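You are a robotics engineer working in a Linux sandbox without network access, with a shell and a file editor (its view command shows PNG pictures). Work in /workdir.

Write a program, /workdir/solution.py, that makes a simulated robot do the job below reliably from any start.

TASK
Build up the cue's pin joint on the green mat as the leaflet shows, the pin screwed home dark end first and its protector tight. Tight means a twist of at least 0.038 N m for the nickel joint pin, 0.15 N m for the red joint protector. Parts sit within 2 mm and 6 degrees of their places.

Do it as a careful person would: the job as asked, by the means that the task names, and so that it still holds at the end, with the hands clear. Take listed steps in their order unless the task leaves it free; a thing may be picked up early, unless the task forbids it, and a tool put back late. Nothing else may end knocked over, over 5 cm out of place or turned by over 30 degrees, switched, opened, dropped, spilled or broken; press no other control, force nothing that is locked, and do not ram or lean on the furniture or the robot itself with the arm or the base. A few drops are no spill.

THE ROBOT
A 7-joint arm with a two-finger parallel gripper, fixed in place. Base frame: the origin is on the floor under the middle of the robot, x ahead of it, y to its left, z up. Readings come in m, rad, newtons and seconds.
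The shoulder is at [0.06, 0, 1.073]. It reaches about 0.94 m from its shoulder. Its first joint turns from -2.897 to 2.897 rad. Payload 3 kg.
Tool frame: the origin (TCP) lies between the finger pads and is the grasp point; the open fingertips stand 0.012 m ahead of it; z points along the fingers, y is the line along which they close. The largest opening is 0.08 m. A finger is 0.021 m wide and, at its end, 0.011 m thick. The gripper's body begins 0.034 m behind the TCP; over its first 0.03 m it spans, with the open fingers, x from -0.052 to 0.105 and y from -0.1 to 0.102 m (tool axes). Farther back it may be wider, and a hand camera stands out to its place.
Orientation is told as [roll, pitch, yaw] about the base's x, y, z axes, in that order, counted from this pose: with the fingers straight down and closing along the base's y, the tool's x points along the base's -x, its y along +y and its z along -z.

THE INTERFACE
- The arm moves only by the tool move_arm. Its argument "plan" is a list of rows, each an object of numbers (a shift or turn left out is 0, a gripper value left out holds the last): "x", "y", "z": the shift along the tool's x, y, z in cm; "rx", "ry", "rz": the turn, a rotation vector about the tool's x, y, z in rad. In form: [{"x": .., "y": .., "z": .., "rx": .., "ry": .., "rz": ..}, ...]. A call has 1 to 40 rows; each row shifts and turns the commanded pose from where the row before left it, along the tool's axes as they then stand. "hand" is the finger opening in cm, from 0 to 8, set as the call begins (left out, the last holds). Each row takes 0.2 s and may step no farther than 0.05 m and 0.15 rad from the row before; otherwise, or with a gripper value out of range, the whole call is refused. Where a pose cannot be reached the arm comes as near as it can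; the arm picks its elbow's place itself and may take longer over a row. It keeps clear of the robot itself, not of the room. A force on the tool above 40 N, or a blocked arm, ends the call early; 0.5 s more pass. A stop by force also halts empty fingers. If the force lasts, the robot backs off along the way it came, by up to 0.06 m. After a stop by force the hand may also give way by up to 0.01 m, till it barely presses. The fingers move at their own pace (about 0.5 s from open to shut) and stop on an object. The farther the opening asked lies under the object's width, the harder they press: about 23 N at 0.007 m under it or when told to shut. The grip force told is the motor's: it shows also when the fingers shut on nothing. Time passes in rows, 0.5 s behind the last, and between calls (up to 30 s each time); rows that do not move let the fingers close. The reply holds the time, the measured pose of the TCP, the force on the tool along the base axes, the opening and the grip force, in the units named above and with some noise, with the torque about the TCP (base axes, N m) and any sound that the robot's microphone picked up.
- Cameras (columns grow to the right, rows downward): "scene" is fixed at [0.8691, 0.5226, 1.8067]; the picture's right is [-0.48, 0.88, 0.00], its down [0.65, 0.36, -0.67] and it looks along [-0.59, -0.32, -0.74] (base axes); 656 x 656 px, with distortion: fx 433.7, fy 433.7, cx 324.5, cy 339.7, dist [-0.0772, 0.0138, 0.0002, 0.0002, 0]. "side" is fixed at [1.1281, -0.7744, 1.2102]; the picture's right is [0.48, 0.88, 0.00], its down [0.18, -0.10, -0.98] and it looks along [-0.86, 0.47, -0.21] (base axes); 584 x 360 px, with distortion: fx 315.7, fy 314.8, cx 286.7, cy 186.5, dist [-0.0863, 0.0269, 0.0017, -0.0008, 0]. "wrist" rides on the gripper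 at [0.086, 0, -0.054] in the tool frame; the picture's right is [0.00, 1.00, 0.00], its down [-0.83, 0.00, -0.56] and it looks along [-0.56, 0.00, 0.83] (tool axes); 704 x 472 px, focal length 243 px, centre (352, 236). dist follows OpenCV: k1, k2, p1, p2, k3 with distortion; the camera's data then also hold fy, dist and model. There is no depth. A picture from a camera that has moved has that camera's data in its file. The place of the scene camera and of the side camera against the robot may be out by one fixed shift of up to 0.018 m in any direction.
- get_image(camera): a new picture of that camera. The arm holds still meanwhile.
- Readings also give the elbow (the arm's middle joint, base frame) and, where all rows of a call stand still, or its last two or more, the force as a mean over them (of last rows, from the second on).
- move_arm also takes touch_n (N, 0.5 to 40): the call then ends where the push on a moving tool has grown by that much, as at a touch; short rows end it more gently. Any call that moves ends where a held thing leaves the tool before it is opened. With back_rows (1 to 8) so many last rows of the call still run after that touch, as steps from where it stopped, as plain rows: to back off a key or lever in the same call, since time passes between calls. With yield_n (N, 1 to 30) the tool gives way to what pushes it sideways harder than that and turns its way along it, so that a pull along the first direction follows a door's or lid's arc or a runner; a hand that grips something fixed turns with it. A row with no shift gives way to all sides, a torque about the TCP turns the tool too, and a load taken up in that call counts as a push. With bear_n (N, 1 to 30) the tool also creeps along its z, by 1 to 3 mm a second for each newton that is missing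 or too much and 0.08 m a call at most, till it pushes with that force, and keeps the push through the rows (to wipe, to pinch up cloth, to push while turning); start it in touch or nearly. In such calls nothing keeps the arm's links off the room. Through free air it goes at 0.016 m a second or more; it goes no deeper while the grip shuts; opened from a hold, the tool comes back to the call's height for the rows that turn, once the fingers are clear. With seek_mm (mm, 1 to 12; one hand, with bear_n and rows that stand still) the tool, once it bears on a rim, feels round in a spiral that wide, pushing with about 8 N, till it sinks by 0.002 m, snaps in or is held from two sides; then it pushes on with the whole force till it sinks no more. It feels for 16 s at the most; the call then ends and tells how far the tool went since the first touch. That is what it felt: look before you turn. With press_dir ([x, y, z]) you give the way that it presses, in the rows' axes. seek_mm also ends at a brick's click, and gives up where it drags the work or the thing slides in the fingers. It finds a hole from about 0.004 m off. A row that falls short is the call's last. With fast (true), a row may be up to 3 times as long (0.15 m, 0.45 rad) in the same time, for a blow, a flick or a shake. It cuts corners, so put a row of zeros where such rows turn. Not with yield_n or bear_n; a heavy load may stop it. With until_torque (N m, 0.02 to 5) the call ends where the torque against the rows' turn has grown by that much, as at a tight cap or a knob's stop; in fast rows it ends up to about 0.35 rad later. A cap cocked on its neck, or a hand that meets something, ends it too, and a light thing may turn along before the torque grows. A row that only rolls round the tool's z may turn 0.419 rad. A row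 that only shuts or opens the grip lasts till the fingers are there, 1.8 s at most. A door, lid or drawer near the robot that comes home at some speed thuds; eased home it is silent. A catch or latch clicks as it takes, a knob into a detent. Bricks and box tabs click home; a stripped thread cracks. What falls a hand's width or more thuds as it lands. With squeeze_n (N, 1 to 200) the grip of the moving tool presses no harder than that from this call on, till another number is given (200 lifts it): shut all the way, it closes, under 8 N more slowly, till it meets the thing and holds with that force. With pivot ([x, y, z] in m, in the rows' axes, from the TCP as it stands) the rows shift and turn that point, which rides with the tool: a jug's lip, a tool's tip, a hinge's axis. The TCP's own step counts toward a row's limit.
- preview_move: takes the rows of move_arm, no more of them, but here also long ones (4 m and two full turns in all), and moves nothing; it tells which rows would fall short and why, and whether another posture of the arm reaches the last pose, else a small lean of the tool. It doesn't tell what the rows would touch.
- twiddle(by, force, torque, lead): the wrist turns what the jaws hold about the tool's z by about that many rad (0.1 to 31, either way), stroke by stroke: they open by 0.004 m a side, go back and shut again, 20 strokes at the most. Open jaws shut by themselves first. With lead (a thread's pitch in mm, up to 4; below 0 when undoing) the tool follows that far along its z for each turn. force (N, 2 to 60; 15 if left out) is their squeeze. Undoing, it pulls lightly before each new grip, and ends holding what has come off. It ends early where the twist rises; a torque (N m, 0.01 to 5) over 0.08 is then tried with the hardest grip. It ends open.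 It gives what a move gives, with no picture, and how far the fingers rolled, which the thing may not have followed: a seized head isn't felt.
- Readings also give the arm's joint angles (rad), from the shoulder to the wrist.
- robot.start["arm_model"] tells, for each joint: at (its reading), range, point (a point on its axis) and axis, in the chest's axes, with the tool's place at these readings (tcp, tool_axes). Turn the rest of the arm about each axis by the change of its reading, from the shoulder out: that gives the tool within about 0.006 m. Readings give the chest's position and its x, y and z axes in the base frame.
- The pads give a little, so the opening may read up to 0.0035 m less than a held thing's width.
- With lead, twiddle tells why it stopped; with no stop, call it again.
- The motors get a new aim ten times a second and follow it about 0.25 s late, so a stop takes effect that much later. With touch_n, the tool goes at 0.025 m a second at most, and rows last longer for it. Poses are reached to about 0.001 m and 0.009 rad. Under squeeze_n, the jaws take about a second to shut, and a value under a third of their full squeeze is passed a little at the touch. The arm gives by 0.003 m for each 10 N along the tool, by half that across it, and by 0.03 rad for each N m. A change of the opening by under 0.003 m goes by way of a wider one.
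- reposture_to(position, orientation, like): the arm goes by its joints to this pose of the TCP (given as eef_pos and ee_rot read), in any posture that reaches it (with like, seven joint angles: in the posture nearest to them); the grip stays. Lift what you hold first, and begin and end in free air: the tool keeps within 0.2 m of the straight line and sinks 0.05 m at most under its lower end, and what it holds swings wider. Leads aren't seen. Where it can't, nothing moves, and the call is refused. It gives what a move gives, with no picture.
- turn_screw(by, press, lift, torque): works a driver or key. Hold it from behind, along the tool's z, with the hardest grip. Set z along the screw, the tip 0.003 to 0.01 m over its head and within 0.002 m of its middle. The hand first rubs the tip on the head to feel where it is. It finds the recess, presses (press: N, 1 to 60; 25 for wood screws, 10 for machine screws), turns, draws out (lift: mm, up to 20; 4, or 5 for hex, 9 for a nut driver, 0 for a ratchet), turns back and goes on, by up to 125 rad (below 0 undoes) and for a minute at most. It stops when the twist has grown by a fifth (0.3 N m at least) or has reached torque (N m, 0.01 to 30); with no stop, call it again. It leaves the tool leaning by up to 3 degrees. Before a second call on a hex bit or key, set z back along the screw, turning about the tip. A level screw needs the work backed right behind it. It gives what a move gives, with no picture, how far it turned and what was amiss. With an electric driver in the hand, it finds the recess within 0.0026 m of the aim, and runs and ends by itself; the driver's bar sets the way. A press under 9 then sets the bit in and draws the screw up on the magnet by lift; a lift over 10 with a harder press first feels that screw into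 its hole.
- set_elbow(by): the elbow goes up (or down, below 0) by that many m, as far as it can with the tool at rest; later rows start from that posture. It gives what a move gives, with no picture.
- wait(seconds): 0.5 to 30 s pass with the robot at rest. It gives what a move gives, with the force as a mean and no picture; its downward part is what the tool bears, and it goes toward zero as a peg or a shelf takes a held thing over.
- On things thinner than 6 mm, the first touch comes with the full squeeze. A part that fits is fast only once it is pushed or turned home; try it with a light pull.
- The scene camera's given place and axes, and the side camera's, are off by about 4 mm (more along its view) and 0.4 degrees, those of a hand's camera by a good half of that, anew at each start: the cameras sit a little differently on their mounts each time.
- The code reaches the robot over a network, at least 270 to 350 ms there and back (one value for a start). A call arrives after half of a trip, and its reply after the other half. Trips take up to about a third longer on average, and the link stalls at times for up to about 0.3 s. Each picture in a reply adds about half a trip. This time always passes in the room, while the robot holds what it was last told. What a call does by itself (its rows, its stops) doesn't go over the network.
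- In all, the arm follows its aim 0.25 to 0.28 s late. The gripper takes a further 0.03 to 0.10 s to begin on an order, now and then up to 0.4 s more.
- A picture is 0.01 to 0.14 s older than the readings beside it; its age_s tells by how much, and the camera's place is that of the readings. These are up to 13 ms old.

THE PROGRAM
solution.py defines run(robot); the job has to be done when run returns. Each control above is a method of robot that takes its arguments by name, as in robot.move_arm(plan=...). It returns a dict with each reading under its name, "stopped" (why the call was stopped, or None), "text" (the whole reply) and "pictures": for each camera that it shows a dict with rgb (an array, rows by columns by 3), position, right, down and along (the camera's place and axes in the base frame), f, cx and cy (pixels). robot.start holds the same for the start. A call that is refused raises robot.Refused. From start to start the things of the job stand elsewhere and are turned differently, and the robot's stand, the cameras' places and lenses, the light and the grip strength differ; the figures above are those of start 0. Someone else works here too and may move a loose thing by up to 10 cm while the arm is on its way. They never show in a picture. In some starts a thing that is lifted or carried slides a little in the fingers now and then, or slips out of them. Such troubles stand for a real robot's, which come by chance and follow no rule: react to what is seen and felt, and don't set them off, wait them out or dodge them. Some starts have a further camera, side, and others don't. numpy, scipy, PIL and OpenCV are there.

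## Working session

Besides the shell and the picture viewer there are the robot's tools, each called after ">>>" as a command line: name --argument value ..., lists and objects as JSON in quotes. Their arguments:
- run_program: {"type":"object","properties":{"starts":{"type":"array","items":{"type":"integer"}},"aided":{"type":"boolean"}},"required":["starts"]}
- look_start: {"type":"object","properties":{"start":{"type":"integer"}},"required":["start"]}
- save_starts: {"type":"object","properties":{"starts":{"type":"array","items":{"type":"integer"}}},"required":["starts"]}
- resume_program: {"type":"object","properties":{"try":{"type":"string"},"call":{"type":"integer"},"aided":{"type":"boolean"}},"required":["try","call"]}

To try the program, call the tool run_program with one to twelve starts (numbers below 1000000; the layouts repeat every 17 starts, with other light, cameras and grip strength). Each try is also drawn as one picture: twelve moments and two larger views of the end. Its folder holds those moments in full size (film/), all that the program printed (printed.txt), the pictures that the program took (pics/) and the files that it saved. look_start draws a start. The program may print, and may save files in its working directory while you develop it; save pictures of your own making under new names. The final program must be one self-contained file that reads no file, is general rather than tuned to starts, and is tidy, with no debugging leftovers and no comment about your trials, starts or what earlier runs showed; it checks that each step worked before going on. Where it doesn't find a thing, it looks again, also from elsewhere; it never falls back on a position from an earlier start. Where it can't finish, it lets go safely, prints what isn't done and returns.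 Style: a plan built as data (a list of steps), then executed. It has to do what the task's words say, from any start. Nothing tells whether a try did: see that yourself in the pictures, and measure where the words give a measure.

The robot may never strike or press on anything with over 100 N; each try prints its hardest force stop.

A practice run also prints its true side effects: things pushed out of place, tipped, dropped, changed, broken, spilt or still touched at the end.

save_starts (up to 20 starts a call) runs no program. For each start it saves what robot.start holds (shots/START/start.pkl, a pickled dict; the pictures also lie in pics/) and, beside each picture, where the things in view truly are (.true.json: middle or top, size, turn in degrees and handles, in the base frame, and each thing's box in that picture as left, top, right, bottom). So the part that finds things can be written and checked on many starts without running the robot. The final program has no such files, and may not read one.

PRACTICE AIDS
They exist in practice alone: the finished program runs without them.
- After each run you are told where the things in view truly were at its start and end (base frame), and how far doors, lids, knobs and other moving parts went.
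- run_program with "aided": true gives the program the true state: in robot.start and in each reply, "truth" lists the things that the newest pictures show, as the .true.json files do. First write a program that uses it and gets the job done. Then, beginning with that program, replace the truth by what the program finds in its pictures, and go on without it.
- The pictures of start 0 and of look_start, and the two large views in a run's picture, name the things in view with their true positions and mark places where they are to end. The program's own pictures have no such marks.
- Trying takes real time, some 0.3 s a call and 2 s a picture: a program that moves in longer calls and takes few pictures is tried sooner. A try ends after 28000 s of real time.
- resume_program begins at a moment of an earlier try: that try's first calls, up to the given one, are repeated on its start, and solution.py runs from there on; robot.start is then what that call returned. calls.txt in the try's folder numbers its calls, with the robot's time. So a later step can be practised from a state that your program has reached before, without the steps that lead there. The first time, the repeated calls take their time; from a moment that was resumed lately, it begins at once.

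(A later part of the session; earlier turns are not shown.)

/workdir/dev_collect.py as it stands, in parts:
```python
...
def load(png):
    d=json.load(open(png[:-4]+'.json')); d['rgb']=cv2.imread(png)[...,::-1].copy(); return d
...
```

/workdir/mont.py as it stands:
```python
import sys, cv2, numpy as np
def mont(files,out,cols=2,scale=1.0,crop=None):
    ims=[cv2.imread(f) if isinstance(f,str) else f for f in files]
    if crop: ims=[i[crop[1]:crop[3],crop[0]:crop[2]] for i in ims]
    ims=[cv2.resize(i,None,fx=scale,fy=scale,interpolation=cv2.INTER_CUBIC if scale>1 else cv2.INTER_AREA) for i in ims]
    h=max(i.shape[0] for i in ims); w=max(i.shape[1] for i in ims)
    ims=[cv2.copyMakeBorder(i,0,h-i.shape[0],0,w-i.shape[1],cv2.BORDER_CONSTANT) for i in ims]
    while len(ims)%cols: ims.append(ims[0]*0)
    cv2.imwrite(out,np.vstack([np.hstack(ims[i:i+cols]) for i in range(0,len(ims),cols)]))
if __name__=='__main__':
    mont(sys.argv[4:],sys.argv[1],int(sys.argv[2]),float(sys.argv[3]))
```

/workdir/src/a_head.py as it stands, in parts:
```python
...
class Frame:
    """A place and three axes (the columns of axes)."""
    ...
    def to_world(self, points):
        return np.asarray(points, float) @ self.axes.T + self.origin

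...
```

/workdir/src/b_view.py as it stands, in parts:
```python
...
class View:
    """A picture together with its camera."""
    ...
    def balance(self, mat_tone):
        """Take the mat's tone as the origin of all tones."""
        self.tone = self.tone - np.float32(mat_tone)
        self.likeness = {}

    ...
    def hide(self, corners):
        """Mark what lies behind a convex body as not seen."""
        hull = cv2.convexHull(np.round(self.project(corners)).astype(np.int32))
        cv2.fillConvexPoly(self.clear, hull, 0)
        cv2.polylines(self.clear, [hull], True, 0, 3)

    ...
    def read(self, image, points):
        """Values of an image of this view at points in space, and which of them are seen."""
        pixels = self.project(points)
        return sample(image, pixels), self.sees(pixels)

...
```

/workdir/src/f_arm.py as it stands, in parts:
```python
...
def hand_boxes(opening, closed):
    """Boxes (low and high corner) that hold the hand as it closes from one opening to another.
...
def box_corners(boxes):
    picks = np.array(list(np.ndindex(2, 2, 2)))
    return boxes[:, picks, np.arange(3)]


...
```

```bash
cd /workdir && cat runs/021_start10/log.txt | cut -c1-220; ls runs; cat /tmp/all.sh; cat /tmp/cal.py
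```

```text
STEP find the green mat real 0 cpu 1
    #1 mv9 t4 p 396.7 435.8 1040.7 r -0.00 0.00 1.04 F 0.2 -0.4 0.5 M -0.01 w 80.0 g 0 
    #3 mv3 t6 p 333.6 471.9 1038.4 r 0.00 0.00 1.04 F -0.3 0.3 0.5 M -0.01 w 80.0 g 0 
    #5 mv3 t8 p 274.8 507.9 1037.0 r 0.00 0.00 1.04 F 0.6 -0.4 0.6 M 0.02 w 80.0 g 0 
STEP find the parts real 13 cpu 5
    #7 mv3 hand=8 t13 p 275.2 507.6 1037.1 r 0.00 0.00 1.04 F 0.2 -0.0 0.2 M 0.02 w 80.0 g 0 
    #8 mv26 t19 p 478.4 559.7 951.9 r 0.00 0.01 -2.61 F 0.4 0.1 0.1 M -0.02 w 80.0 g 0 
    #10 mv21 t25 p 501.0 433.3 942.1 r 0.00 -0.00 1.83 F 0.1 0.0 -0.1 M 0.00 w 80.0 g 0 
    #12 mv7 t28 p 394.0 514.6 940.0 r -0.01 0.00 1.57 F 0.3 -0.3 0.1 M 0.03 w 80.0 g 0 
    #14 mv7 t32 p 281.8 429.4 943.7 r 0.00 0.00 1.33 F -0.2 0.0 0.7 M 0.01 w 80.0 g 0 
    #16 mv20 t37 p 304.5 566.8 950.3 r 0.00 -0.00 -0.42 F 0.0 0.1 0.1 M 0.02 w 80.0 g 0 
    #18 mv14 t57 p 366.8 590.6 877.9 r -0.00 -0.00 0.47 F 0.2 0.0 -0.0 M -0.03 w 80.0 g 0 
    #20 mv15 t62 p 390.0 577.1 877.6 r -0.00 -0.00 1.47 F 0.0 -0.0 0.0 M -0.02 w 80.0 g 0 
    #22 mv15 t67 p 413.0 587.1 877.3 r -0.00 -0.00 2.47 F -0.0 0.2 0.2 M 0.01 w 80.0 g 0 
STEP put on the black joint ring real 80 cpu 24
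    #24 mv22 t73 p 376.5 494.4 879.6 r 0.00 0.01 0.48 F -0.1 -0.2 -0.0 M 0.01 w 80.0 g 0 
    #26 mv19 t79 p 412.5 484.9 878.3 r 0.00 0.00 2.08 F -0.1 0.0 0.2 M 0.01 w 80.0 g 0 
  CLOSE pic 13 black [399.6 508.3 740.8] tilt 0 sc 0.67 err [ 0.6  0.3 -1.2] ttilt 0 rating 0.67
  POSE [399.1 506.4 751.3] yaw 0.33 lean -0 w 36 low 1 cost 3.6 room 1.5
    #29 mv3 hand=3.64 t82 p 412.6 485.0 878.4 r 0.00 0.00 2.08 F -0.2 -0.2 0.1 M -0.01 w 36.7 g 0 
    #30 mv13 t86 p 398.9 505.7 874.6 r 0.00 -0.00 1.31 F 0.1 0.0 0.0 M -0.03 w 36.7 g 0 
    #31 mv20 touch_n=4 t90 p 399.4 506.9 791.6 r -0.00 -0.00 1.31 F -0.2 -0.1 0.4 M 0.02 w 36.7 g 0 stopped in row 19: TOUCH
!! put on the black joint ring: the hand met something on its way down
STEP let go real 99 cpu 25
    #32 mv8 t92 p 399.2 506.2 873.9 r 0.00 -0.00 1.31 F -0.1 -1.0 0.1 M 0.00 w 36.7 g 0 
STEP put on the black joint ring real 101 cpu 25
    #33 mv3 hand=8 t94 p 399.1 506.3 873.9 r 0.00 -0.00 1.31 F 0.3 0.0 0.1 M 0.02 w 79.8 g 0 
    #34 mv24 t100 p 478.9 562.0 948.4 r 0.00 0.00 -2.61 F -0.3 0.2 -0.0 M 0.01 w 79.8 g 0 
    #36 mv21 t106 p 502.0 434.6 940.3 r -0.01 0.00 1.82 F -0.1 -0.0 -0.1 M 0.04 w 79.8 g 0 
    #38 mv7 t108 p 391.5 517.2 939.6 r 0.00 -0.00 1.57 F -0.7 0.3 -0.1 M -0.02 w 79.8 g 0 
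    #40 mv7 t111 p 283.8 434.7 936.5 r 0.00 -0.01 1.32 F 0.0 0.2 -0.2 M 0.00 w 79.8 g 0 
    #42 mv20 t117 p 306.4 566.5 947.5 r -0.01 0.00 -0.43 F -0.4 -0.1 0.2 M -0.02 w 79.8 g 0 
SURVEY pic 18 station [390.7 603.1 738.8] cue [390.3 603.2 739.1] board [  -0.8 -150.2   -0. ] mount [ 83.4   0.7 -50.9]
   red [382.6 382.  762.3] tilt 0 sc 0.74 err [-0.4 -0.  -1.7] ttilt 0 ['0.74', '0.40', '0.34', '0.27']
   cream [438.1 519.3 746.8] tilt 0 sc 0.75 err [ 0.1  0.3 -1.2] ttilt 0 ['0.75', '0.56', '0.44', '0.44']
   purple [245.6 398.4 741.8] tilt 0 sc 0.70 err [-0.4 -0.6 -1.2] ttilt 0 ['0.70', '0.70', '0.70', '0.36']
   brass [535.6 514.5 740.8] tilt 0 sc 0.72 err [ 0.6  0.5 -1.2] ttilt 0 ['0.72', '0.72', '0.72', '0.41']
   black [399.2 507.8 740.8] tilt 0 sc 0.59 err [ 0.2 -0.2 -1.2] ttilt 0 ['0.59', '0.59', '0.30', '0.30']
   nickel [471.1 453.4 786.8] tilt 0 sc 0.48 err [ 0.1  0.4 -1.2] ttilt 0 ['0.48']
    #44 mv14 t140 p 373.3 495.2 877.7 r -0.00 0.00 0.48 F 0.0 -0.2 -0.2 M 0.01 w 79.8 g 0 
    #46 mv19 t146 p 412.7 483.6 878.6 r 0.00 0.00 2.08 F 0.1 -0.1 0.2 M 0.00 w 79.8 g 0 
  CLOSE pic 20 black [399.6 508.3 740.8] tilt 0 sc 0.70 err [ 0.6  0.3 -1.2] ttilt 0 rating 0.70
  POSE [399.6 508.3 751.3] yaw 1.11 lean -0 w 29 low 1 cost 4.0 room -0.8
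    #49 mv3 hand=2.94 t149 p 412.7 483.6 878.6 r 0.00 0.00 2.08 F 0.1 0.0 -0.1 M -0.02 w 29.6 g 0 
    #50 mv4 t151 p 398.6 507.3 873.0 r 0.00 0.00 2.09 F 0.1 -0.5 -0.7 M -0.04 w 29.6 g 0 
    #51 mv20 touch_n=4 t156 p 401.0 508.3 780.7 r 0.00 0.00 2.09 F 0.8 0.1 1.3 M 0.04 w 29.6 g 0 
  ONE pic 21 black [400.  508.9 740.8] tilt 0 sc 0.63 err [ 1.   0.9 -1.2] ttilt 0 moved [0.4 0.6 0. ]
    #53 mv2 t158 p 400.6 509.3 781.3 r 0.00 0.00 2.09 F -0.5 0.6 0.5 M 0.01 w 29.6 g 0 
    #54 mv7 touch_n=4 t160 p 401.0 509.5 755.1 r 0.00 0.00 2.09 F 0.7 -1.5 -0.1 M -0.02 w 29.6 g 0 
    #55 mv7 touch_n=2 t162 p 400.9 507.6 751.5 r -0.00 0.00 2.10 F 0.2 0.1 1.2 M 0.01 w 29.6 g 0 stopped in row 5: TOUCH
    #56 mv2 t163 p 399.3 508.8 752.4 r -0.00 0.00 2.10 F 0.1 0.1 0.0 M -0.02 w 29.6 g 0 
    #57 mv3 hand=0 t165 p 399.4 508.7 752.4 r -0.00 0.00 2.10 F 0.3 -0.0 0.0 M -0.01 w 21.3 g 39 
    #58 mv12 t168 p 399.4 506.9 875.2 r -0.00 0.00 2.10 F 0.2 0.3 -0.1 M -0.02 w 21.3 g 39 
  HELD [-0.  -0.  10.5] pitch 0.0
  POSE [390.3 603.2 803.6] yaw 0.24 lean 0 w 32 low 0 cost 0.0 room 5.0
    #60 mv13 t172 p 388.5 603.0 875.2 r -0.01 -0.00 1.31 F -0.5 0.1 0.8 M 0.02 w 21.3 g 39 
    #61 mv4 touch_n=4 t174 p 389.8 604.7 864.5 r 0.01 -0.00 1.31 F -0.4 -0.6 -0.1 M 0.04 w 21.3 g 39 
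  ONE pic 22 black [390.  605.2 854.7] tilt 4 sc 0.62 err [-0.   2.2 -0.3] ttilt 1 moved [-0.3  1.3  0.1]
  HELD [-1.2  0.  10.4] pitch -2.3
    #63 mv5 t176 p 389.5 603.2 840.1 r 0.00 0.04 1.31 F 0.1 -0.6 0.5 M 0.03 w 21.3 g 39 
    #64 mv10 touch_n=1.5 t178 p 390.0 601.7 834.2 r 0.00 0.04 1.31 F 0.0 0.2 1.0 M -0.02 w 21.3 g 39 stopped in row 6: TOUCH
    #65 mv10 bear_n=2 yield_n=1 t181 p 390.9 604.0 832.0 r 0.00 0.04 1.31 F 0.2 1.4 1.5 M 0.01 w 21.3 g 39 
    #66 mv10 bear_n=2 yield_n=1 t184 p 390.6 603.0 827.7 r 0.00 0.04 1.31 F -0.1 0.7 0.5 M 0.00 w 21.3 g 39 
    #67 mv10 bear_n=2 yield_n=1 t187 p 390.6 603.2 818.3 r -0.00 0.04 1.31 F -0.1 -0.0 0.1 M -0.03 w 21.3 g 39 
    #68 mv10 bear_n=2 yield_n=1 t190 p 389.6 605.2 811.3 r 0.00 0.04 1.31 F -0.2 0.1 0.1 M -0.01 w 21.3 g 39 
    #69 mv10 bear_n=2 yield_n=1 t193 p 390.5 603.4 804.2 r 0.00 0.04 1.31 F -0.4 -0.1 0.7 M 0.02 w 21.3 g 39 
  SINK 2 over rest 0.7
  OFFER black [0. 0.] True foot 52.7 [0.4 0.9]
    #70 mv3 hand=3.24 t194 p 390.3 604.7 802.9 r 0.00 0.04 1.31 F 0.0 -0.1 0.4 M -0.03 w 32.1 g 0 
    #71 mv8 t197 p 390.6 604.6 876.1 r 0.00 0.04 1.31 F 1.0 0.0 0.5 M -0.02 w 32.1 g 0 
    #72 mv11 t200 p 374.3 582.3 876.2 r -0.00 -0.00 0.87 F -0.1 0.1 0.1 M 0.04 w 32.1 g 0 
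    #74 mv15 t204 p 401.0 580.4 875.7 r -0.00 0.00 1.97 F 0.0 0.0 -0.2 M 0.00 w 32.1 g 0 
  CHECK pic 24 black [390.5 602.9 793.3] tilt 0 sc 0.44 err [ 0.5 -0.1 -0.7] ttilt 0 off [ 0.2 -0.3  0.2]
STEP put on the purple stitch ring real 232 cpu 47
    #76 mv17 t209 p 241.6 403.0 878.7 r 0.00 -0.00 0.64 F -0.4 -0.4 -0.5 M 0.00 w 32.1 g 0 
    #78 mv19 t214 p 262.2 402.0 877.6 r 0.00 0.00 2.23 F -0.2 -0.1 0.3 M 0.02 w 32.1 g 0 
  CLOSE pic 26 purple [246.6 399.6 741.8] tilt 0 sc 0.72 err [ 0.6  0.6 -1.2] ttilt 0 rating 0.72
  POSE [246.6 399.6 751.3] yaw 0.44 lean -0 w 37 low 1 cost 0.9 room 5.0
    #81 mv3 hand=3.66 t218 p 262.2 402.0 877.6 r 0.00 0.00 2.23 F -0.1 -0.3 0.0 M -0.03 w 37.1 g 0 
    #82 mv12 t221 p 248.1 398.8 874.0 r 0.00 0.00 1.57 F 0.4 0.0 0.1 M -0.02 w 37.1 g 0 
    #83 mv20 touch_n=4 t226 p 246.1 400.7 780.0 r 0.00 0.00 1.57 F 0.2 0.1 0.4 M 0.04 w 37.1 g 0 
  ONE pic 27 purple [245.9 400.9 741.8] tilt 0 sc 0.57 err [-0.1  1.9 -1.2] ttilt 0 moved [-0.7  1.3  0. ]
    #85 mv2 t228 p 245.2 399.2 778.9 r 0.00 0.00 1.57 F 1.0 -0.5 0.3 M 0.04 w 37.1 g 0 
    #86 mv7 touch_n=4 t230 p 245.1 400.5 754.9 r 0.00 0.00 1.57 F 0.4 0.1 -0.9 M 0.05 w 37.1 g 0 
    #87 mv7 touch_n=2 t232 p 244.9 400.3 752.3 r 0.00 0.00 1.57 F -0.1 -0.2 -0.1 M -0.02 w 37.1 g 0 stopped in row 4: TOUCH
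    #88 mv2 t233 p 245.8 401.3 753.4 r 0.00 0.00 1.57 F -0.1 0.2 -0.2 M 0.01 w 37.1 g 0 
    #89 mv3 hand=0 t235 p 245.7 401.3 753.4 r 0.00 0.00 1.57 F -0.2 0.0 -0.1 M -0.01 w 21.0 g 39 
    #90 mv12 t238 p 245.5 401.3 873.2 r 0.00 0.00 1.57 F -0.1 -0.5 -0.2 M -0.01 w 21.0 g 39 
  HELD [-0.   0.   9.5] pitch 0.0
  POSE [390.3 603.2 807.6] yaw 0.24 lean 0 w 33 low 0 cost 0.0 room 5.0
    #92 mv10 t241 p 390.2 602.8 874.6 r -0.00 0.00 1.31 F 0.0 0.4 -0.4 M -0.03 w 21.0 g 39 
    #93 mv4 touch_n=4 t243 p 391.0 601.8 864.2 r -0.00 0.00 1.31 F 0.1 0.8 -0.1 M -0.03 w 21.0 g 39 
  ONE pic 28 purple [390.4 601.8 854.3] tilt 3 sc 0.51 err [-0.6  0.8 -0.7] ttilt 0 moved [-1.1  0.   0.1]
  HELD [0.3 0.  9.4] pitch 0.1
    #95 mv5 t245 p 389.6 603.2 838.5 r -0.00 0.00 1.31 F -0.6 -0.7 -0.1 M -0.01 w 21.0 g 39 
    #96 mv10 touch_n=1.5 t248 p 389.8 604.5 828.5 r -0.00 0.00 1.31 F 0.0 0.9 -0.3 M 0.02 w 21.0 g 39 stopped in row 10: TOUCH
    #97 mv10 bear_n=2 yield_n=1 t251 p 389.9 604.2 822.3 r -0.00 0.00 1.31 F 0.1 0.3 0.2 M -0.01 w 21.0 g 39 
    #98 mv10 bear_n=2 yield_n=1 t254 p 390.3 604.0 812.1 r -0.00 0.00 1.31 F 0.1 0.2 -0.1 M 0.03 w 21.0 g 38 
    #99 mv10 bear_n=2 yield_n=1 t257 p 389.1 604.5 807.0 r -0.00 0.00 1.31 F 0.3 0.2 1.0 M -0.02 w 21.0 g 39 
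  SINK 2 over rest -0.5
  OFFER purple [0. 0.] True foot 55.5 [-1.2  1. ]
    #100 mv3 hand=3.26 t258 p 389.5 602.9 807.2 r -0.00 0.00 1.31 F -0.1 -0.0 0.2 M 0.01 w 33.1 g 0 
    #101 mv7 t261 p 390.2 602.5 874.4 r -0.00 0.00 1.31 F 0.6 0.0 -0.3 M 0.01 w 33.1 g 0 
    #102 mv11 t264 p 374.7 582.2 877.1 r -0.00 -0.00 0.88 F 0.0 0.1 0.1 M 0.01 w 33.1 g 0 
    #104 mv15 t268 p 402.9 578.8 878.4 r -0.00 -0.00 1.97 F -0.1 -0.2 -0.0 M -0.01 w 33.1 g 0 
  CHECK pic 30 purple [390.  603.3 797.8] tilt 0 sc 0.36 err [-0.   0.3 -1.2] ttilt 0 off [-0.3  0.1 -0.3]
STEP put on the brass joint ring real 295 cpu 48
    #106 mv19 t274 p 510.1 505.6 877.8 r 0.00 0.00 0.32 F 0.2 -0.3 0.0 M -0.02 w 33.1 g 0 
    #108 mv19 t279 p 541.4 490.9 877.4 r 0.01 -0.00 1.92 F 0.1 0.3 -0.0 M -0.02 w 33.1 g 0 
  CLOSE pic 32 brass [535.  515.5 740.8] tilt 0 sc 0.76 err [ 0.   1.5 -1.2] ttilt 0 rating 0.76
  POSE [535.  515.5 751.3] yaw 0.22 lean -0 w 37 low 1 cost 2.6 room 5.0
    #111 mv3 hand=3.66 t282 p 541.4 490.9 877.4 r 0.01 -0.00 1.92 F -0.1 0.3 -0.3 M 0.00 w 36.8 g 0 
    #112 mv14 t286 p 535.6 515.3 874.2 r -0.01 0.00 1.05 F 0.2 0.2 0.1 M -0.01 w 36.8 g 0 
    #113 mv20 touch_n=4 t291 p 535.6 513.8 779.8 r -0.01 0.00 1.05 F -0.1 -0.3 0.4 M 0.01 w 36.8 g 0 
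  ONE pic 33 brass [535.7 514.3 740.8] tilt 0 sc 0.64 err [ 0.7  0.3 -1.2] ttilt 0 moved [ 0.6 -1.2 -0. ]
    #115 mv2 t293 p 535.6 513.7 779.8 r -0.01 0.00 1.05 F -0.2 -0.4 -0.2 M 0.03 w 36.8 g 0 
    #116 mv7 touch_n=4 t295 p 534.9 514.3 753.1 r 0.00 0.00 1.05 F 0.2 0.8 -0.1 M 0.00 w 36.8 g 0 
    #117 mv7 touch_n=2 t297 p 535.8 514.1 750.6 r 0.00 0.00 1.05 F 0.0 -0.4 -0.2 M 0.01 w 36.8 g 0 stopped in row 5: TOUCH
    #118 mv2 t298 p 535.9 514.1 750.6 r 0.00 0.00 1.05 F 0.4 0.6 -0.6 M -0.02 w 36.8 g 0 
    #119 mv3 hand=0 t300 p 535.7 513.9 750.6 r 0.00 -0.00 1.04 F 0.0 -0.1 0.2 M 0.03 w 21.3 g 39 
    #120 mv12 t303 p 536.3 512.9 875.5 r 0.00 -0.00 1.04 F 0.1 -0.2 -0.3 M 0.03 w 21.3 g 39 
  HELD [-0.  -0.  10.5] pitch 0.0
  POSE [390.3 603.2 813.6] yaw 0.24 lean 0 w 33 low 0 cost 0.0 room 5.0
    #122 mv8 t306 p 390.0 601.9 873.4 r -0.00 -0.00 1.31 F 0.6 0.3 -0.7 M 0.00 w 21.0 g 39 
    #123 mv4 touch_n=4 t307 p 389.3 603.3 864.1 r -0.00 -0.00 1.31 F 0.4 0.1 0.3 M 0.03 w 21.0 g 39 
  ONE pic 34 brass [389.1 604.5 854.2] tilt 3 sc 0.53 err [-0.9  1.5 -0.8] ttilt 1 moved [-0.3  1.3  0.3]
  HELD [-1.2  0.  10.2] pitch -1.8
    #125 mv5 t310 p 388.8 601.8 841.8 r 0.00 0.03 1.31 F 0.9 -0.2 -1.2 M 0.01 w 21.0 g 39 
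    #126 mv10 touch_n=1.5 t312 p 390.3 603.0 831.5 r 0.00 0.03 1.31 F 1.2 0.1 0.2 M 0.00 w 21.0 g 39 stopped in row 8: TOUCH
    #127 mv10 bear_n=2 yield_n=1 t315 p 390.5 603.7 824.0 r 0.00 0.03 1.31 F 0.1 0.1 -0.0 M 0.01 w 21.0 g 39 
    #128 mv10 bear_n=2 yield_n=1 t318 p 391.0 603.8 815.7 r 0.00 0.03 1.31 F 0.1 0.1 -0.1 M 0.00 w 21.0 g 38 
    #129 mv10 bear_n=2 yield_n=1 t321 p 390.0 603.6 814.6 r 0.00 0.03 1.31 F -0.2 0.1 1.9 M -0.01 w 21.0 g 39 
  SINK 2 over rest 1.2
  OFFER brass [0. 0.] True foot 63.2 [-0.1  1.3]
    #130 mv3 hand=3.26 t323 p 389.5 604.1 812.1 r 0.00 0.03 1.31 F 0.1 -0.1 0.3 M 0.02 w 32.3 g 0 
    #131 mv7 t325 p 389.1 603.5 875.2 r 0.00 0.03 1.31 F 0.3 0.2 -0.3 M 0.00 w 32.3 g 0 
    #132 mv11 t328 p 373.2 581.6 877.6 r -0.00 0.00 0.87 F -0.0 0.2 -0.1 M -0.03 w 32.3 g 0 
    #134 mv15 t333 p 401.5 578.7 878.5 r 0.00 0.00 1.97 F -0.1 -0.2 0.1 M 0.01 w 32.3 g 0 
  CHECK pic 36 brass [390.  603.3 805.6] tilt 0 sc 0.34 err [-0.   0.3  1.6] ttilt 0 off [-0.3  0.1  2.5]
STEP put on the cream collar real 349 cpu 50
    #136 mv18 t338 p 415.7 508.2 878.6 r -0.00 -0.00 0.45 F -0.2 -0.1 -0.1 M 0.01 w 32.3 g 0 
    #138 mv19 t343 p 451.2 496.3 877.8 r 0.00 0.00 2.04 F 0.1 0.2 -0.2 M -0.01 w 32.3 g 0 
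  CLOSE pic 38 cream [438.8 519.6 746.8] tilt 0 sc 0.75 err [ 0.8  0.6 -1.2] ttilt 0 rating 0.75
  POSE [438.8 519.6 751.3] yaw 0.37 lean 0 w 37 low 1 cost 0.0 room 3.6
    #141 mv3 hand=3.68 t346 p 451.2 496.3 877.8 r 0.00 0.00 2.04 F 0.1 0.2 -0.2 M 0.02 w 37.0 g 0 
    #142 mv13 t350 p 439.4 520.3 873.6 r 0.00 -0.00 1.31 F -0.4 0.3 -0.1 M -0.01 w 37.0 g 0 
    #143 mv20 touch_n=4 t355 p 439.0 519.3 780.1 r 0.00 -0.00 1.31 F 0.9 0.2 -0.5 M 0.00 w 37.0 g 0 
  ONE pic 39 cream [438.6 520.3 746.8] tilt 0 sc 0.69 err [ 0.6  1.3 -1.2] ttilt 0 moved [-0.2  0.7  0. ]
    #145 mv2 t357 p 438.3 519.1 780.3 r 0.00 -0.00 1.31 F 0.0 -0.1 0.8 M 0.01 w 37.0 g 0 
    #146 mv7 touch_n=4 t359 p 438.0 520.9 754.4 r 0.00 -0.00 1.31 F -0.3 1.1 -0.4 M -0.02 w 37.0 g 0 
    #147 mv7 touch_n=2 t361 p 439.1 521.0 751.6 r 0.00 -0.00 1.31 F 0.1 0.5 1.0 M 0.02 w 37.0 g 0 stopped in row 4: TOUCH
    #148 mv2 t362 p 439.2 521.0 751.6 r 0.00 -0.00 1.31 F -0.2 -0.8 -0.2 M -0.01 w 37.0 g 0 
    #149 mv3 hand=0 t364 p 438.1 520.3 752.7 r -0.01 0.00 1.31 F 0.1 -0.1 -0.2 M 0.02 w 21.8 g 39 
    #150 mv12 t367 p 439.0 521.7 874.8 r -0.01 0.00 1.31 F -0.2 0.7 0.1 M -0.03 w 21.8 g 38 
  HELD [0.  0.  4.5] pitch 0.0
  POSE [390.3 603.2 817.6] yaw 0.24 lean 0 w 33 low 0 cost 0.0 room 5.0
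    #152 mv6 t369 p 389.0 603.4 874.7 r -0.01 0.00 1.31 F -0.1 -0.8 -0.1 M 0.00 w 21.8 g 38 
    #153 mv4 touch_n=4 t371 p 390.2 603.5 863.9 r 0.00 0.00 1.31 F 0.9 -0.4 -0.2 M -0.01 w 21.8 g 39 
  ONE pic 40 cream [390.4 603.1 859.7] tilt 1 sc 0.54 err [ 0.4  2.1 -1.3] ttilt 0 moved [0.1 0.  0.1]
  HELD [-0.  -0.   4.4] pitch -1.3
    #155 mv5 t374 p 391.5 602.2 840.6 r 0.01 0.02 1.31 F 0.2 -0.1 0.6 M -0.03 w 21.8 g 39 
    #156 mv10 touch_n=1.5 t376 p 391.7 604.7 834.6 r 0.01 0.02 1.31 F -0.3 0.3 -0.3 M -0.01 w 21.8 g 39 stopped in row 7: TOUCH
    #157 mv10 bear_n=2 yield_n=1 t379 p 391.7 604.8 834.4 r 0.01 0.02 1.31 F -0.4 1.1 1.8 M 0.01 w 21.8 g 39 
  SINK 2 over rest 16.9
    #158 mv5 bear_n=6 seek_mm=4 t385 p 390.6 604.4 818.1 r -0.00 0.01 1.31 F -0.8 -0.4 4.1 M 0.01 w 21.8 g 39 the tool went since the first touch: [-0.0001, -0.0002, 0.0002] | stopped in row 5: it sank and bears again, o
  OFFER cream [0. 0.] True foot 66.6 [0.4 1.2]
    #159 mv3 hand=3.28 t386 p 390.6 604.3 818.0 r -0.00 0.01 1.31 F -0.1 0.1 0.1 M 0.03 w 32.8 g 0 
    #160 mv6 t388 p 391.6 603.4 874.2 r -0.00 0.01 1.31 F 0.1 0.6 -0.1 M 0.00 w 32.8 g 0 
    #161 mv11 t392 p 372.4 582.9 877.8 r 0.00 0.00 0.87 F 0.2 -0.1 -0.0 M 0.02 w 32.8 g 0 
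    #163 mv15 t396 p 401.2 577.9 878.4 r 0.00 -0.00 1.97 F 0.1 -0.1 0.3 M -0.02 w 32.8 g 0 
  CHECK pic 42 cream [389.6 603.1 813.8] tilt 0 sc 0.54 err [-0.4  0.1 -0.2] ttilt 0 off [-0.7 -0.1  0.7]
STEP put in the pin, dark end first real 410 cpu 52
    #165 mv19 t402 p 446.9 445.0 878.9 r -0.00 -0.00 0.34 F 0.2 -0.0 -0.1 M -0.03 w 32.8 g 0 
    #167 mv19 t407 p 481.9 428.1 878.5 r -0.00 -0.00 1.93 F -0.1 0.1 -0.0 M 0.03 w 32.8 g 0 
  CLOSE pic 44 nickel [470.7 453.8 784.7] tilt 1 sc 0.50 err [-0.3  0.8 -3.3] ttilt 0 rating 0.47
  POSE [470.5 453.3 812.7] yaw 0.47 lean 1 w 23 low 0 cost 0.0 room 5.0
    #170 mv3 hand=2.3 t410 p 481.9 428.1 878.5 r -0.00 -0.00 1.93 F -0.1 -0.2 0.1 M -0.04 w 22.6 g 0 
    #171 mv12 t413 p 470.2 453.7 875.7 r -0.00 -0.02 1.31 F 0.0 -0.2 -0.0 M 0.00 w 22.6 g 0 
    #172 mv8 touch_n=4 t416 p 472.0 453.8 843.8 r -0.00 -0.02 1.31 F -0.4 -1.0 0.1 M -0.02 w 22.6 g 0 
  ONE pic 45 nickel [472.4 455.6 784.7] tilt 1 sc 0.51 err [ 1.4  2.6 -3.3] ttilt 0 moved [1.8 1.7 0. ]
    #174 mv2 t418 p 472.4 455.4 843.9 r -0.00 -0.02 1.31 F -0.4 0.6 0.6 M 0.02 w 22.6 g 0 
    #175 mv8 touch_n=4 t420 p 472.4 455.4 814.2 r 0.01 -0.02 1.31 F -0.3 0.5 0.0 M 0.01 w 22.6 g 0 
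    #176 mv3 hand=0 t422 p 472.4 455.4 814.3 r 0.01 -0.02 1.31 F 0.0 -0.3 0.1 M -0.02 w 8.4 g 38 
    #177 mv10 t425 p 472.5 454.7 913.0 r 0.01 -0.02 1.31 F 0.6 -0.5 -0.5 M -0.02 w 8.4 g 39 
  HELD [ 0.  0. 28.] pitch 0.0
  POSE [390.3 603.2 859.3] yaw 0.24 lean 0 w 19 low 0 cost 0.0 room 5.0
    #179 mv8 t428 p 389.9 603.8 915.6 r 0.00 -0.00 1.31 F 0.5 0.3 -0.8 M 0.02 w 8.4 g 39 
  ONE pic 46 nickel [389.5 603.9 888. ] tilt 1 sc 0.63 err [ 1.5  2.9 -3. ] ttilt 1 moved [0.  0.2 0.4]
  HELD [-0.2  0.  27.6] pitch -0.9
    #181 mv5 t430 p 390.1 603.5 893.1 r -0.00 0.02 1.31 F -0.8 0.7 -0.7 M 0.01 w 8.4 g 39 
    #182 mv10 touch_n=1.5 t433 p 390.3 603.2 885.3 r -0.00 0.02 1.31 F 0.4 0.0 0.0 M 0.01 w 8.4 g 39 stopped in row 8: TOUCH
    #183 mv10 bear_n=2 yield_n=1 t435 p 390.3 603.2 885.3 r -0.00 0.02 1.31 F -0.2 -0.0 1.9 M -0.01 w 8.4 g 39 
  SINK 2 over rest 26.4
    #184 mv5 bear_n=6 seek_mm=4 t453 p 393.4 604.5 883.1 r 0.00 0.01 1.30 F -0.3 -0.2 5.5 M 0.04 w 8.4 g 39 the tool went since the first touch: [0.0037, 0.0018, -0.002]
    #185 mv4 t455 p 393.3 604.8 889.7 r 0.00 0.02 1.30 F 0.2 0.4 -0.5 M 0.01 w 8.4 g 39 
  OFFER nickel [0. 0.] False foot 85.0 [2.8 1.3]
  ONE pic 47 nickel [393.3 603.8 863.6] tilt 0 sc 0.56 err [ 2.3  5.8 -1.4] ttilt 12 moved [-0.3 -1.   2.1]
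  HELD [ 0.9  0.  25.5] pitch -0.7
    #187 mv2 t457 p 391.3 605.6 888.3 r 0.00 0.02 1.31 F -0.2 -0.2 -0.2 M -0.03 w 8.4 g 39 
    #188 mv10 touch_n=1.5 t459 p 388.6 605.1 882.6 r 0.00 0.02 1.31 F 0.5 -0.5 0.1 M 0.01 w 8.4 g 39 stopped in row 6: TOUCH
    #189 mv10 bear_n=2 yield_n=1 t462 p 391.9 604.3 883.5 r 0.00 0.02 1.31 F -0.6 0.2 1.6 M 0.00 w 8.4 g 39 
  SINK 2 over rest 26.7
    #190 mv5 bear_n=6 seek_mm=4 t472 p 385.5 592.9 834.6 r -0.00 0.03 1.31 F -0.5 -1.3 2.5 M -0.02 w 8.4 g 39 the tool went since the first touch: [-0.004, -0.0111, -0.0482] | stopped in row 5: it sank and bears again, o
  OFFER nickel [0. 0.] True foot 32.1 [ -5.2 -12.8]
    #191 mv3 hand=1.9 t474 p 385.5 593.0 834.5 r -0.00 0.03 1.31 F 0.1 0.0 0.1 M -0.02 w 19.3 g 0 
    #192 mv7 t476 p 387.4 594.7 902.2 r -0.00 0.03 1.31 F -1.2 0.5 0.1 M -0.02 w 19.3 g 0 
    #193 mv11 t479 p 375.5 582.4 899.4 r 0.00 -0.00 0.87 F 0.0 -0.3 -0.1 M 0.01 w 19.3 g 0 
    #195 mv15 t484 p 401.2 579.6 901.9 r 0.00 0.00 1.97 F -0.3 0.1 -0.1 M 0.02 w 19.3 g 0 
  CHECK pic 49 nickel [389.8 603.7 830.9] tilt 0 sc 0.15 err [ 4.8 18.7 24.9] ttilt 11 off [-0.4  0.4 -0.4]
STEP screw the pin home real 548 cpu 53
    #197 mv3 hand=2.5 t486 p 401.2 579.6 902.0 r 0.00 0.00 1.97 F -0.1 -0.1 -0.2 M -0.01 w 25.3 g 0 
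    #198 mv4 t488 p 390.2 604.1 900.5 r -0.00 0.00 1.85 F -0.4 0.2 -0.4 M 0.01 w 25.3 g 0 
    #199 mv10 touch_n=4 t491 p 390.2 602.7 860.6 r -0.00 0.00 1.85 F -0.2 -0.4 -1.0 M -0.01 w 25.3 g 0 
    #200 mv10 hand=0 yield_n=1.5 t494 p 390.2 602.7 860.6 r -0.00 0.00 1.85 F 0.0 -0.0 0.0 M 0.02 w 0.0 g 28 
!! screw the pin home: the fingers did not get the nickel joint pin
STEP let go real 553 cpu 53
    #201 mv3 hand=1 t495 p 390.3 602.6 860.6 r -0.00 0.00 1.85 F -0.2 -0.1 0.2 M -0.01 w 10.0 g 0 
    #202 mv5 t497 p 390.3 602.5 901.1 r -0.00 0.00 1.85 F -0.6 0.2 -0.5 M -0.03 w 10.0 g 0 
STEP screw the pin home real 554 cpu 53
    #203 mv3 hand=2.5 t499 p 390.3 602.6 901.1 r -0.00 0.00 1.85 F -0.0 0.0 0.2 M 0.01 w 25.1 g 0 
    #204 mv4 t500 p 390.3 602.6 901.2 r -0.00 0.00 1.85 F -0.3 -0.5 -0.7 M -0.02 w 25.1 g 0 
    #205 mv10 touch_n=4 t503 p 389.5 600.7 858.7 r 0.00 0.00 1.85 F 0.1 -0.1 -0.7 M 0.01 w 25.1 g 0 
    #206 mv10 hand=0 yield_n=1.5 t506 p 389.5 600.7 858.7 r 0.00 0.00 1.85 F 0.2 0.2 0.0 M 0.04 w 0.2 g 30 
!! screw the pin home: the fingers did not get the nickel joint pin
STEP let go real 558 cpu 53
    #207 mv3 hand=1.02 t508 p 389.5 600.7 858.7 r 0.00 0.00 1.85 F 0.0 0.1 -0.1 M -0.03 w 9.9 g 0 
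    #208 mv5 t510 p 389.6 601.2 900.3 r 0.00 0.00 1.85 F 0.4 -0.6 0.4 M 0.00 w 9.9 g 0 
STEP screw the pin home real 561 cpu 53
    #209 mv3 hand=2.5 t511 p 387.5 601.7 901.2 r 0.00 0.00 1.85 F -0.1 -0.2 -0.0 M 0.01 w 25.0 g 0 
    #210 mv4 t513 p 390.8 604.6 900.6 r 0.00 0.00 1.85 F -0.2 0.0 0.9 M 0.00 w 25.0 g 0 
    #211 mv10 touch_n=4 t516 p 390.6 604.5 860.4 r 0.00 0.00 1.85 F -0.1 0.6 -0.1 M -0.01 w 25.0 g 0 
    #212 mv10 hand=0 yield_n=1.5 t519 p 390.6 604.5 860.4 r 0.00 0.00 1.85 F -0.0 0.1 0.2 M 0.03 w 0.0 g 30 
!! screw the pin home: the fingers did not get the nickel joint pin
STEP let go real 565 cpu 53
    #213 mv3 hand=1 t521 p 390.6 604.5 860.4 r 0.00 0.00 1.85 F -0.1 0.1 0.1 M 0.01 w 9.6 g 0 
    #214 mv5 t522 p 389.1 604.3 900.3 r 0.00 0.00 1.85 F -0.4 -0.5 -0.8 M 0.01 w 9.6 g 0 
STEP screw the pin home real 568 cpu 53
    #215 mv3 hand=2.5 t524 p 389.0 604.3 900.1 r 0.00 0.00 1.85 F 0.2 0.0 0.1 M -0.03 w 25.2 g 0 
    #216 mv4 t526 p 391.3 603.9 899.5 r 0.00 0.00 1.84 F 1.0 -0.4 -0.3 M -0.01 w 25.2 g 0 
    #217 mv10 touch_n=4 t529 p 391.2 604.2 859.4 r 0.00 0.00 1.84 F 0.1 0.3 0.3 M 0.01 w 25.2 g 0 
    #218 mv10 hand=0 yield_n=1.5 t532 p 391.2 604.2 859.4 r 0.00 0.00 1.85 F -0.1 -0.1 0.0 M 0.01 w 0.2 g 30 
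!! screw the pin home: the fingers did not get the nickel joint pin
STEP let go real 573 cpu 53
    #219 mv3 hand=1.02 t534 p 391.2 604.2 859.4 r 0.00 0.00 1.85 F 0.0 -0.1 0.2 M 0.01 w 9.9 g 0 
    #220 mv5 t535 p 389.8 603.6 902.0 r 0.00 0.00 1.85 F 0.2 -0.7 0.0 M 0.01 w 9.9 g 0 
STEP screw the pin home real 576 cpu 53
    #221 mv3 hand=2.5 t537 p 389.9 603.6 901.8 r 0.00 0.00 1.85 F -0.1 0.0 -0.0 M 0.01 w 25.0 g 0 
    #222 mv4 t539 p 389.2 602.9 902.2 r 0.00 -0.00 1.85 F -0.5 0.2 -0.9 M 0.02 w 25.0 g 0 
    #223 mv10 touch_n=4 t542 p 391.2 602.9 857.8 r 0.00 -0.00 1.85 F 0.0 0.2 0.5 M 0.01 w 25.0 g 0 
    #224 mv10 hand=0 yield_n=1.5 t545 p 391.3 602.9 857.8 r 0.00 -0.00 1.85 F -0.1 -0.1 0.0 M -0.01 w 0.1 g 31 
!! screw the pin home: the fingers did not get the nickel joint pin
STEP let go real 581 cpu 53
    #225 mv3 hand=1.01 t546 p 391.3 602.9 857.8 r 0.00 -0.00 1.85 F -0.2 0.3 -0.0 M 0.02 w 10.0 g 0 
    #226 mv5 t548 p 392.4 603.2 900.2 r 0.00 -0.00 1.85 F 0.0 0.5 -0.1 M 0.00 w 10.0 g 0 
!! Not done: screw the pin home; tighten the pin; put on the protector; screw the protector home; tighten the protector; take the hand away
END real 583 cpu 53
002_start0
003_start0
004_start0
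005_start0
006_start0
007_start0
008_start10
009_start0
009_start1
009_start2
009_start3
009_start4
009_start5
009_start6
009_start7
009_start8
010_start10
010_start11
010_start12
010_start13
010_start14
010_start15
010_start16
010_start9
011_start0
012_start10
013_start10
014_start10
015_start10
016_start10
017_start0
018_start0
019_start0
020_start0
021_start10
export OMP_NUM_THREADS=1 OPENBLAS_NUM_THREADS=1; cd /workdir; python $1 0 1 2 3 4 5 6 7 8 > /tmp/o1 2>&1 & python $1 9 10 11 12 13 14 15 16 > /tmp/o2 2>&1; wait; cat /tmp/o1 /tmp/o2
exec(open('/workdir/dev.py').read())
M=pickle.load(open('mount.pkl','rb'))
class R: pass
for s in map(int,sys.argv[1:]):
    d=data(s); o,ax,r=M[s]; res=[]
    for ks in (['over0','over1'],['s1','s2','s3']):
        a=Arm.__new__(Arm); a.given_mounts=[Frame(o,ax)]; a.reading={'grip_width':0.0801}
        a.calibrate([d['pics'][k] for k in ks]); res.append((a.mount.origin-o)*1000-r[:3]-[0,0,1])
    print(s,'old',o*1000+r[:3]+[0,0,1],'diff',*res)
```

```bash
cd /workdir && ls runs/021_start10/pics | head -80 | tr '\n' ' '; grep -h "w 7\.\|w 8\." runs/01[2-7]*/log.txt | cut -c1-170 | head -40; python - <<'E'
exec(open('/workdir/dev.py').read())
ims=[cv2.imread('runs/021_start10/pics/%s_wrist.png'%n) for n in ('173','180','186','062')]
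ims=[cv2.resize(i[190:400,270:440],None,fx=3,fy=3,interpolation=cv2.INTER_CUBIC) for i in ims]
cv2.imwrite('v/m.png',np.hstack(ims))
E
```

```text
000_scene.json 000_scene.png 000_side.json 000_side.png 000_wrist.json 000_wrist.png 002_wrist.json 002_wrist.png 005_wrist.json 005_wrist.png 007_wrist.json 007_wrist.png 012_wrist.json 012_wrist.png 015_wrist.json 015_wrist.png 017_wrist.json 017_wrist.png 020_wrist.json 020_wrist.png 023_wrist.json 023_wrist.png 026_wrist.json 026_wrist.png 028_wrist.json 028_wrist.png 031_wrist.json 031_wrist.png 034_wrist.json 034_wrist.png 037_wrist.json 037_wrist.png 048_wrist.json 048_wrist.png 051_wrist.json 051_wrist.png 053_wrist.json 053_wrist.png 056_wrist.json 056_wrist.png 058_wrist.json 058_wrist.png 061_wrist.json 061_wrist.png 063_wrist.json 063_wrist.png 069_wrist.json 069_wrist.png 081_wrist.json 081_wrist.png 094_wrist.json 094_wrist.png 097_wrist.json 097_wrist.png 099_wrist.json 099_wrist.png 102_wrist.json 102_wrist.png 107_wrist.json 107_wrist.png 119_wrist.json 119_wrist.png 129_wrist.json 129_wrist.png 131_wrist.json 131_wrist.png 134_wrist.json 134_wrist.png 136_wrist.json 136_wrist.png 142_wrist.json 142_wrist.png 153_wrist.json 153_wrist.png 163_wrist.json 163_wrist.png 165_wrist.json 165_wrist.png 167_wrist.json 167_wrist.png  hand=0 -> t154 p 469.5 450.3 822.6 r 0.000 0.009 1.571 F 0.4 0.1 0.0 M -0.01 -0.06 -0.01 w 7.8 g 39 
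go [471. 453. 850.]  -> t156 p 469.3 451.2 851.9 r 0.001 0.009 1.571 F 0.1 0.0 -0.2 M -0.01 0.02 0.01 w 7.8 g 40 
go [471. 453. 920.]  -> t158 p 471.7 451.8 919.6 r 0.001 0.009 1.571 F 0.2 1.3 -0.4 M -0.02 0.00 0.00 w 7.8 g 39 
go [390. 603. 920.]  -> t160 p 389.3 602.5 919.6 r 0.001 0.010 1.570 F 0.8 0.5 0.8 M 0.03 0.06 -0.03 w 7.8 g 39 
go [390. 603. 897.]  -> t161 p 388.7 601.9 896.8 r 0.001 0.009 1.571 F 0.0 -0.2 -0.9 M -0.05 -0.01 0.01 w 7.8 g 39 
go [391.5 604.  897. ]  -> t160 p 390.8 602.4 886.5 r 0.002 0.008 1.569 F 0.1 -0.1 -0.5 M 0.00 -0.02 0.00 w 8.1 g 39 
go [391.5 604.  857. ]  touch_n=3 -> t162 p 390.4 603.1 885.4 r 0.002 0.008 1.569 F 0.7 0.1 0.0 M -0.04 0.00 -0.01 w 8.1 g 39 stopped in row 3: TOUCH
 bear_n=6 seek_mm=4 -> t168 p 390.0 601.6 857.6 r -0.003 0.004 1.568 F -0.5 -1.1 2.5 M -0.03 0.02 0.04 w 8.1 g 40 the tool went since the first touch: [-0.0011, -0.0018, [ WARN:0@0.712] global loadsave.cpp:275 findDecoder imread_('runs/021_start10/pics/173_wrist.png'): can't open/read file: check file path/integrity
[ WARN:0@0.713] global loadsave.cpp:275 findDecoder imread_('runs/021_start10/pics/180_wrist.png'): can't open/read file: check file path/integrity
[ WARN:0@0.733] global loadsave.cpp:275 findDecoder imread_('runs/021_start10/pics/062_wrist.png'): can't open/read file: check file path/integrity
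Traceback (most recent call last):
  File "<stdin>", line 3, in <module>
TypeError: 'NoneType' object is not subscriptable
```

View /workdir/v/m.png

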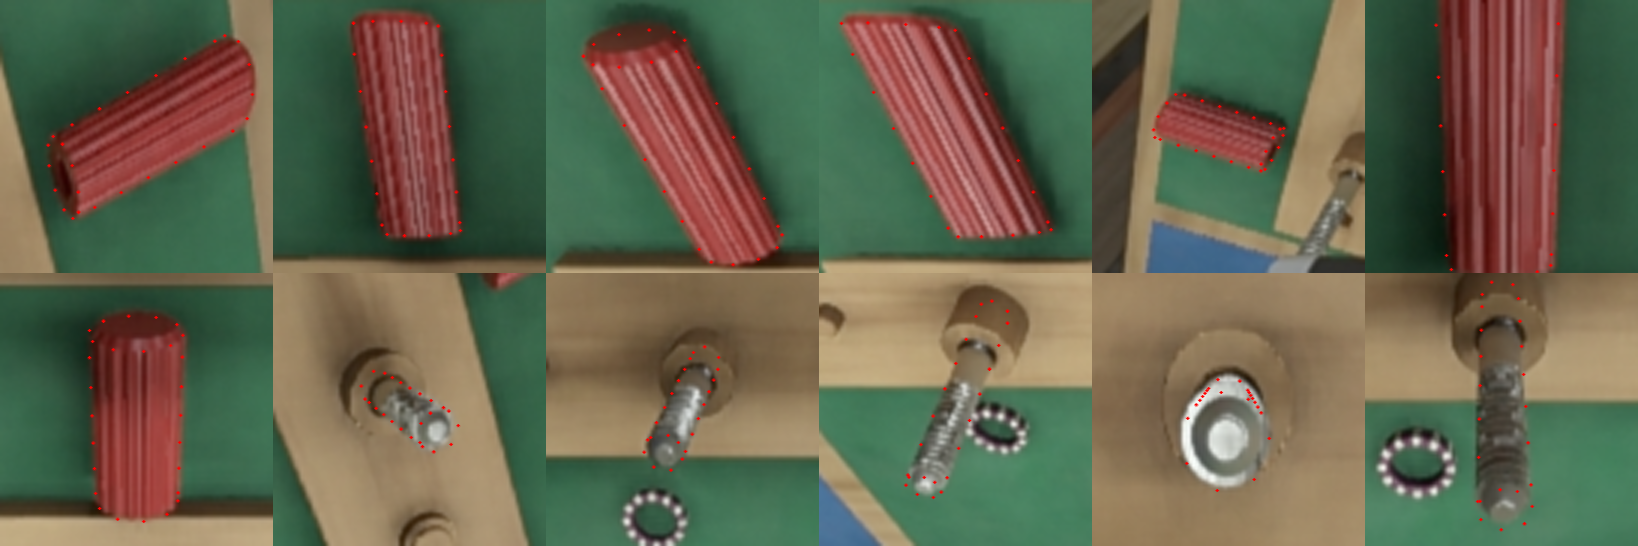

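```bash
cd /workdir && cat >> dev.py <<'E'
def run_views(run):
    """pic no -> (View, hand) of a dev run"""
    import json,os
    fs=[f for f in sorted(glob.glob(run+'/pics/*_wrist.png'),key=lambda f:int(os.path.basename(f).split('_')[0])) if not os.path.basename(f).startswith('000')]
    out={}; f=open(run+'/views.pkl','rb')
    while True:
        try: k,n,co,ca,ho,ha,w,tone=pickle.load(f)
        except EOFError: break
        j=json.load(open(fs[k-1][:-3]+'json')); p=dict(rgb=cv2.imread(fs[k-1])[...,::-1],f=j['f'],cx=j['cx'],cy=j['cy'])
        v=View(p,Frame(co,ca)); h=Frame(ho,ha); v.file=fs[k-1]; v.raw=p['rgb']; v.hand=h; v.w=w
        for corners in box_corners(hand_boxes(w,w)[:7]): v.hide(h.to_world(corners))
        if tone is not None: v.balance(tone)
        out[k]=v
    return out
E
cat runs/021_start10/pics/002_wrist.json | head -c 900; python - <<'E'
exec(open('/workdir/dev.py').read())
V=run_views('runs/021_start10')
ims=[V[k].raw[170:400,280:430,::-1] for k in (45,46,47,22)]
ims=[cv2.resize(np.ascontiguousarray(i),None,fx=3,fy=3,interpolation=cv2.INTER_CUBIC) for i in ims]
cv2.imwrite('v/m.png',np.hstack(ims))
E
```

```text
{"position": [0.355, 0.3642, 1.0946], "right": [-0.8644, 0.5029, -0.0004], "down": [0.4165, 0.7162, 0.5601], "along": [0.2819, 0.484, -0.8284], "f": 242.9, "cx": 352.0, "cy": 236.0, "age_s": 0.11}
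```

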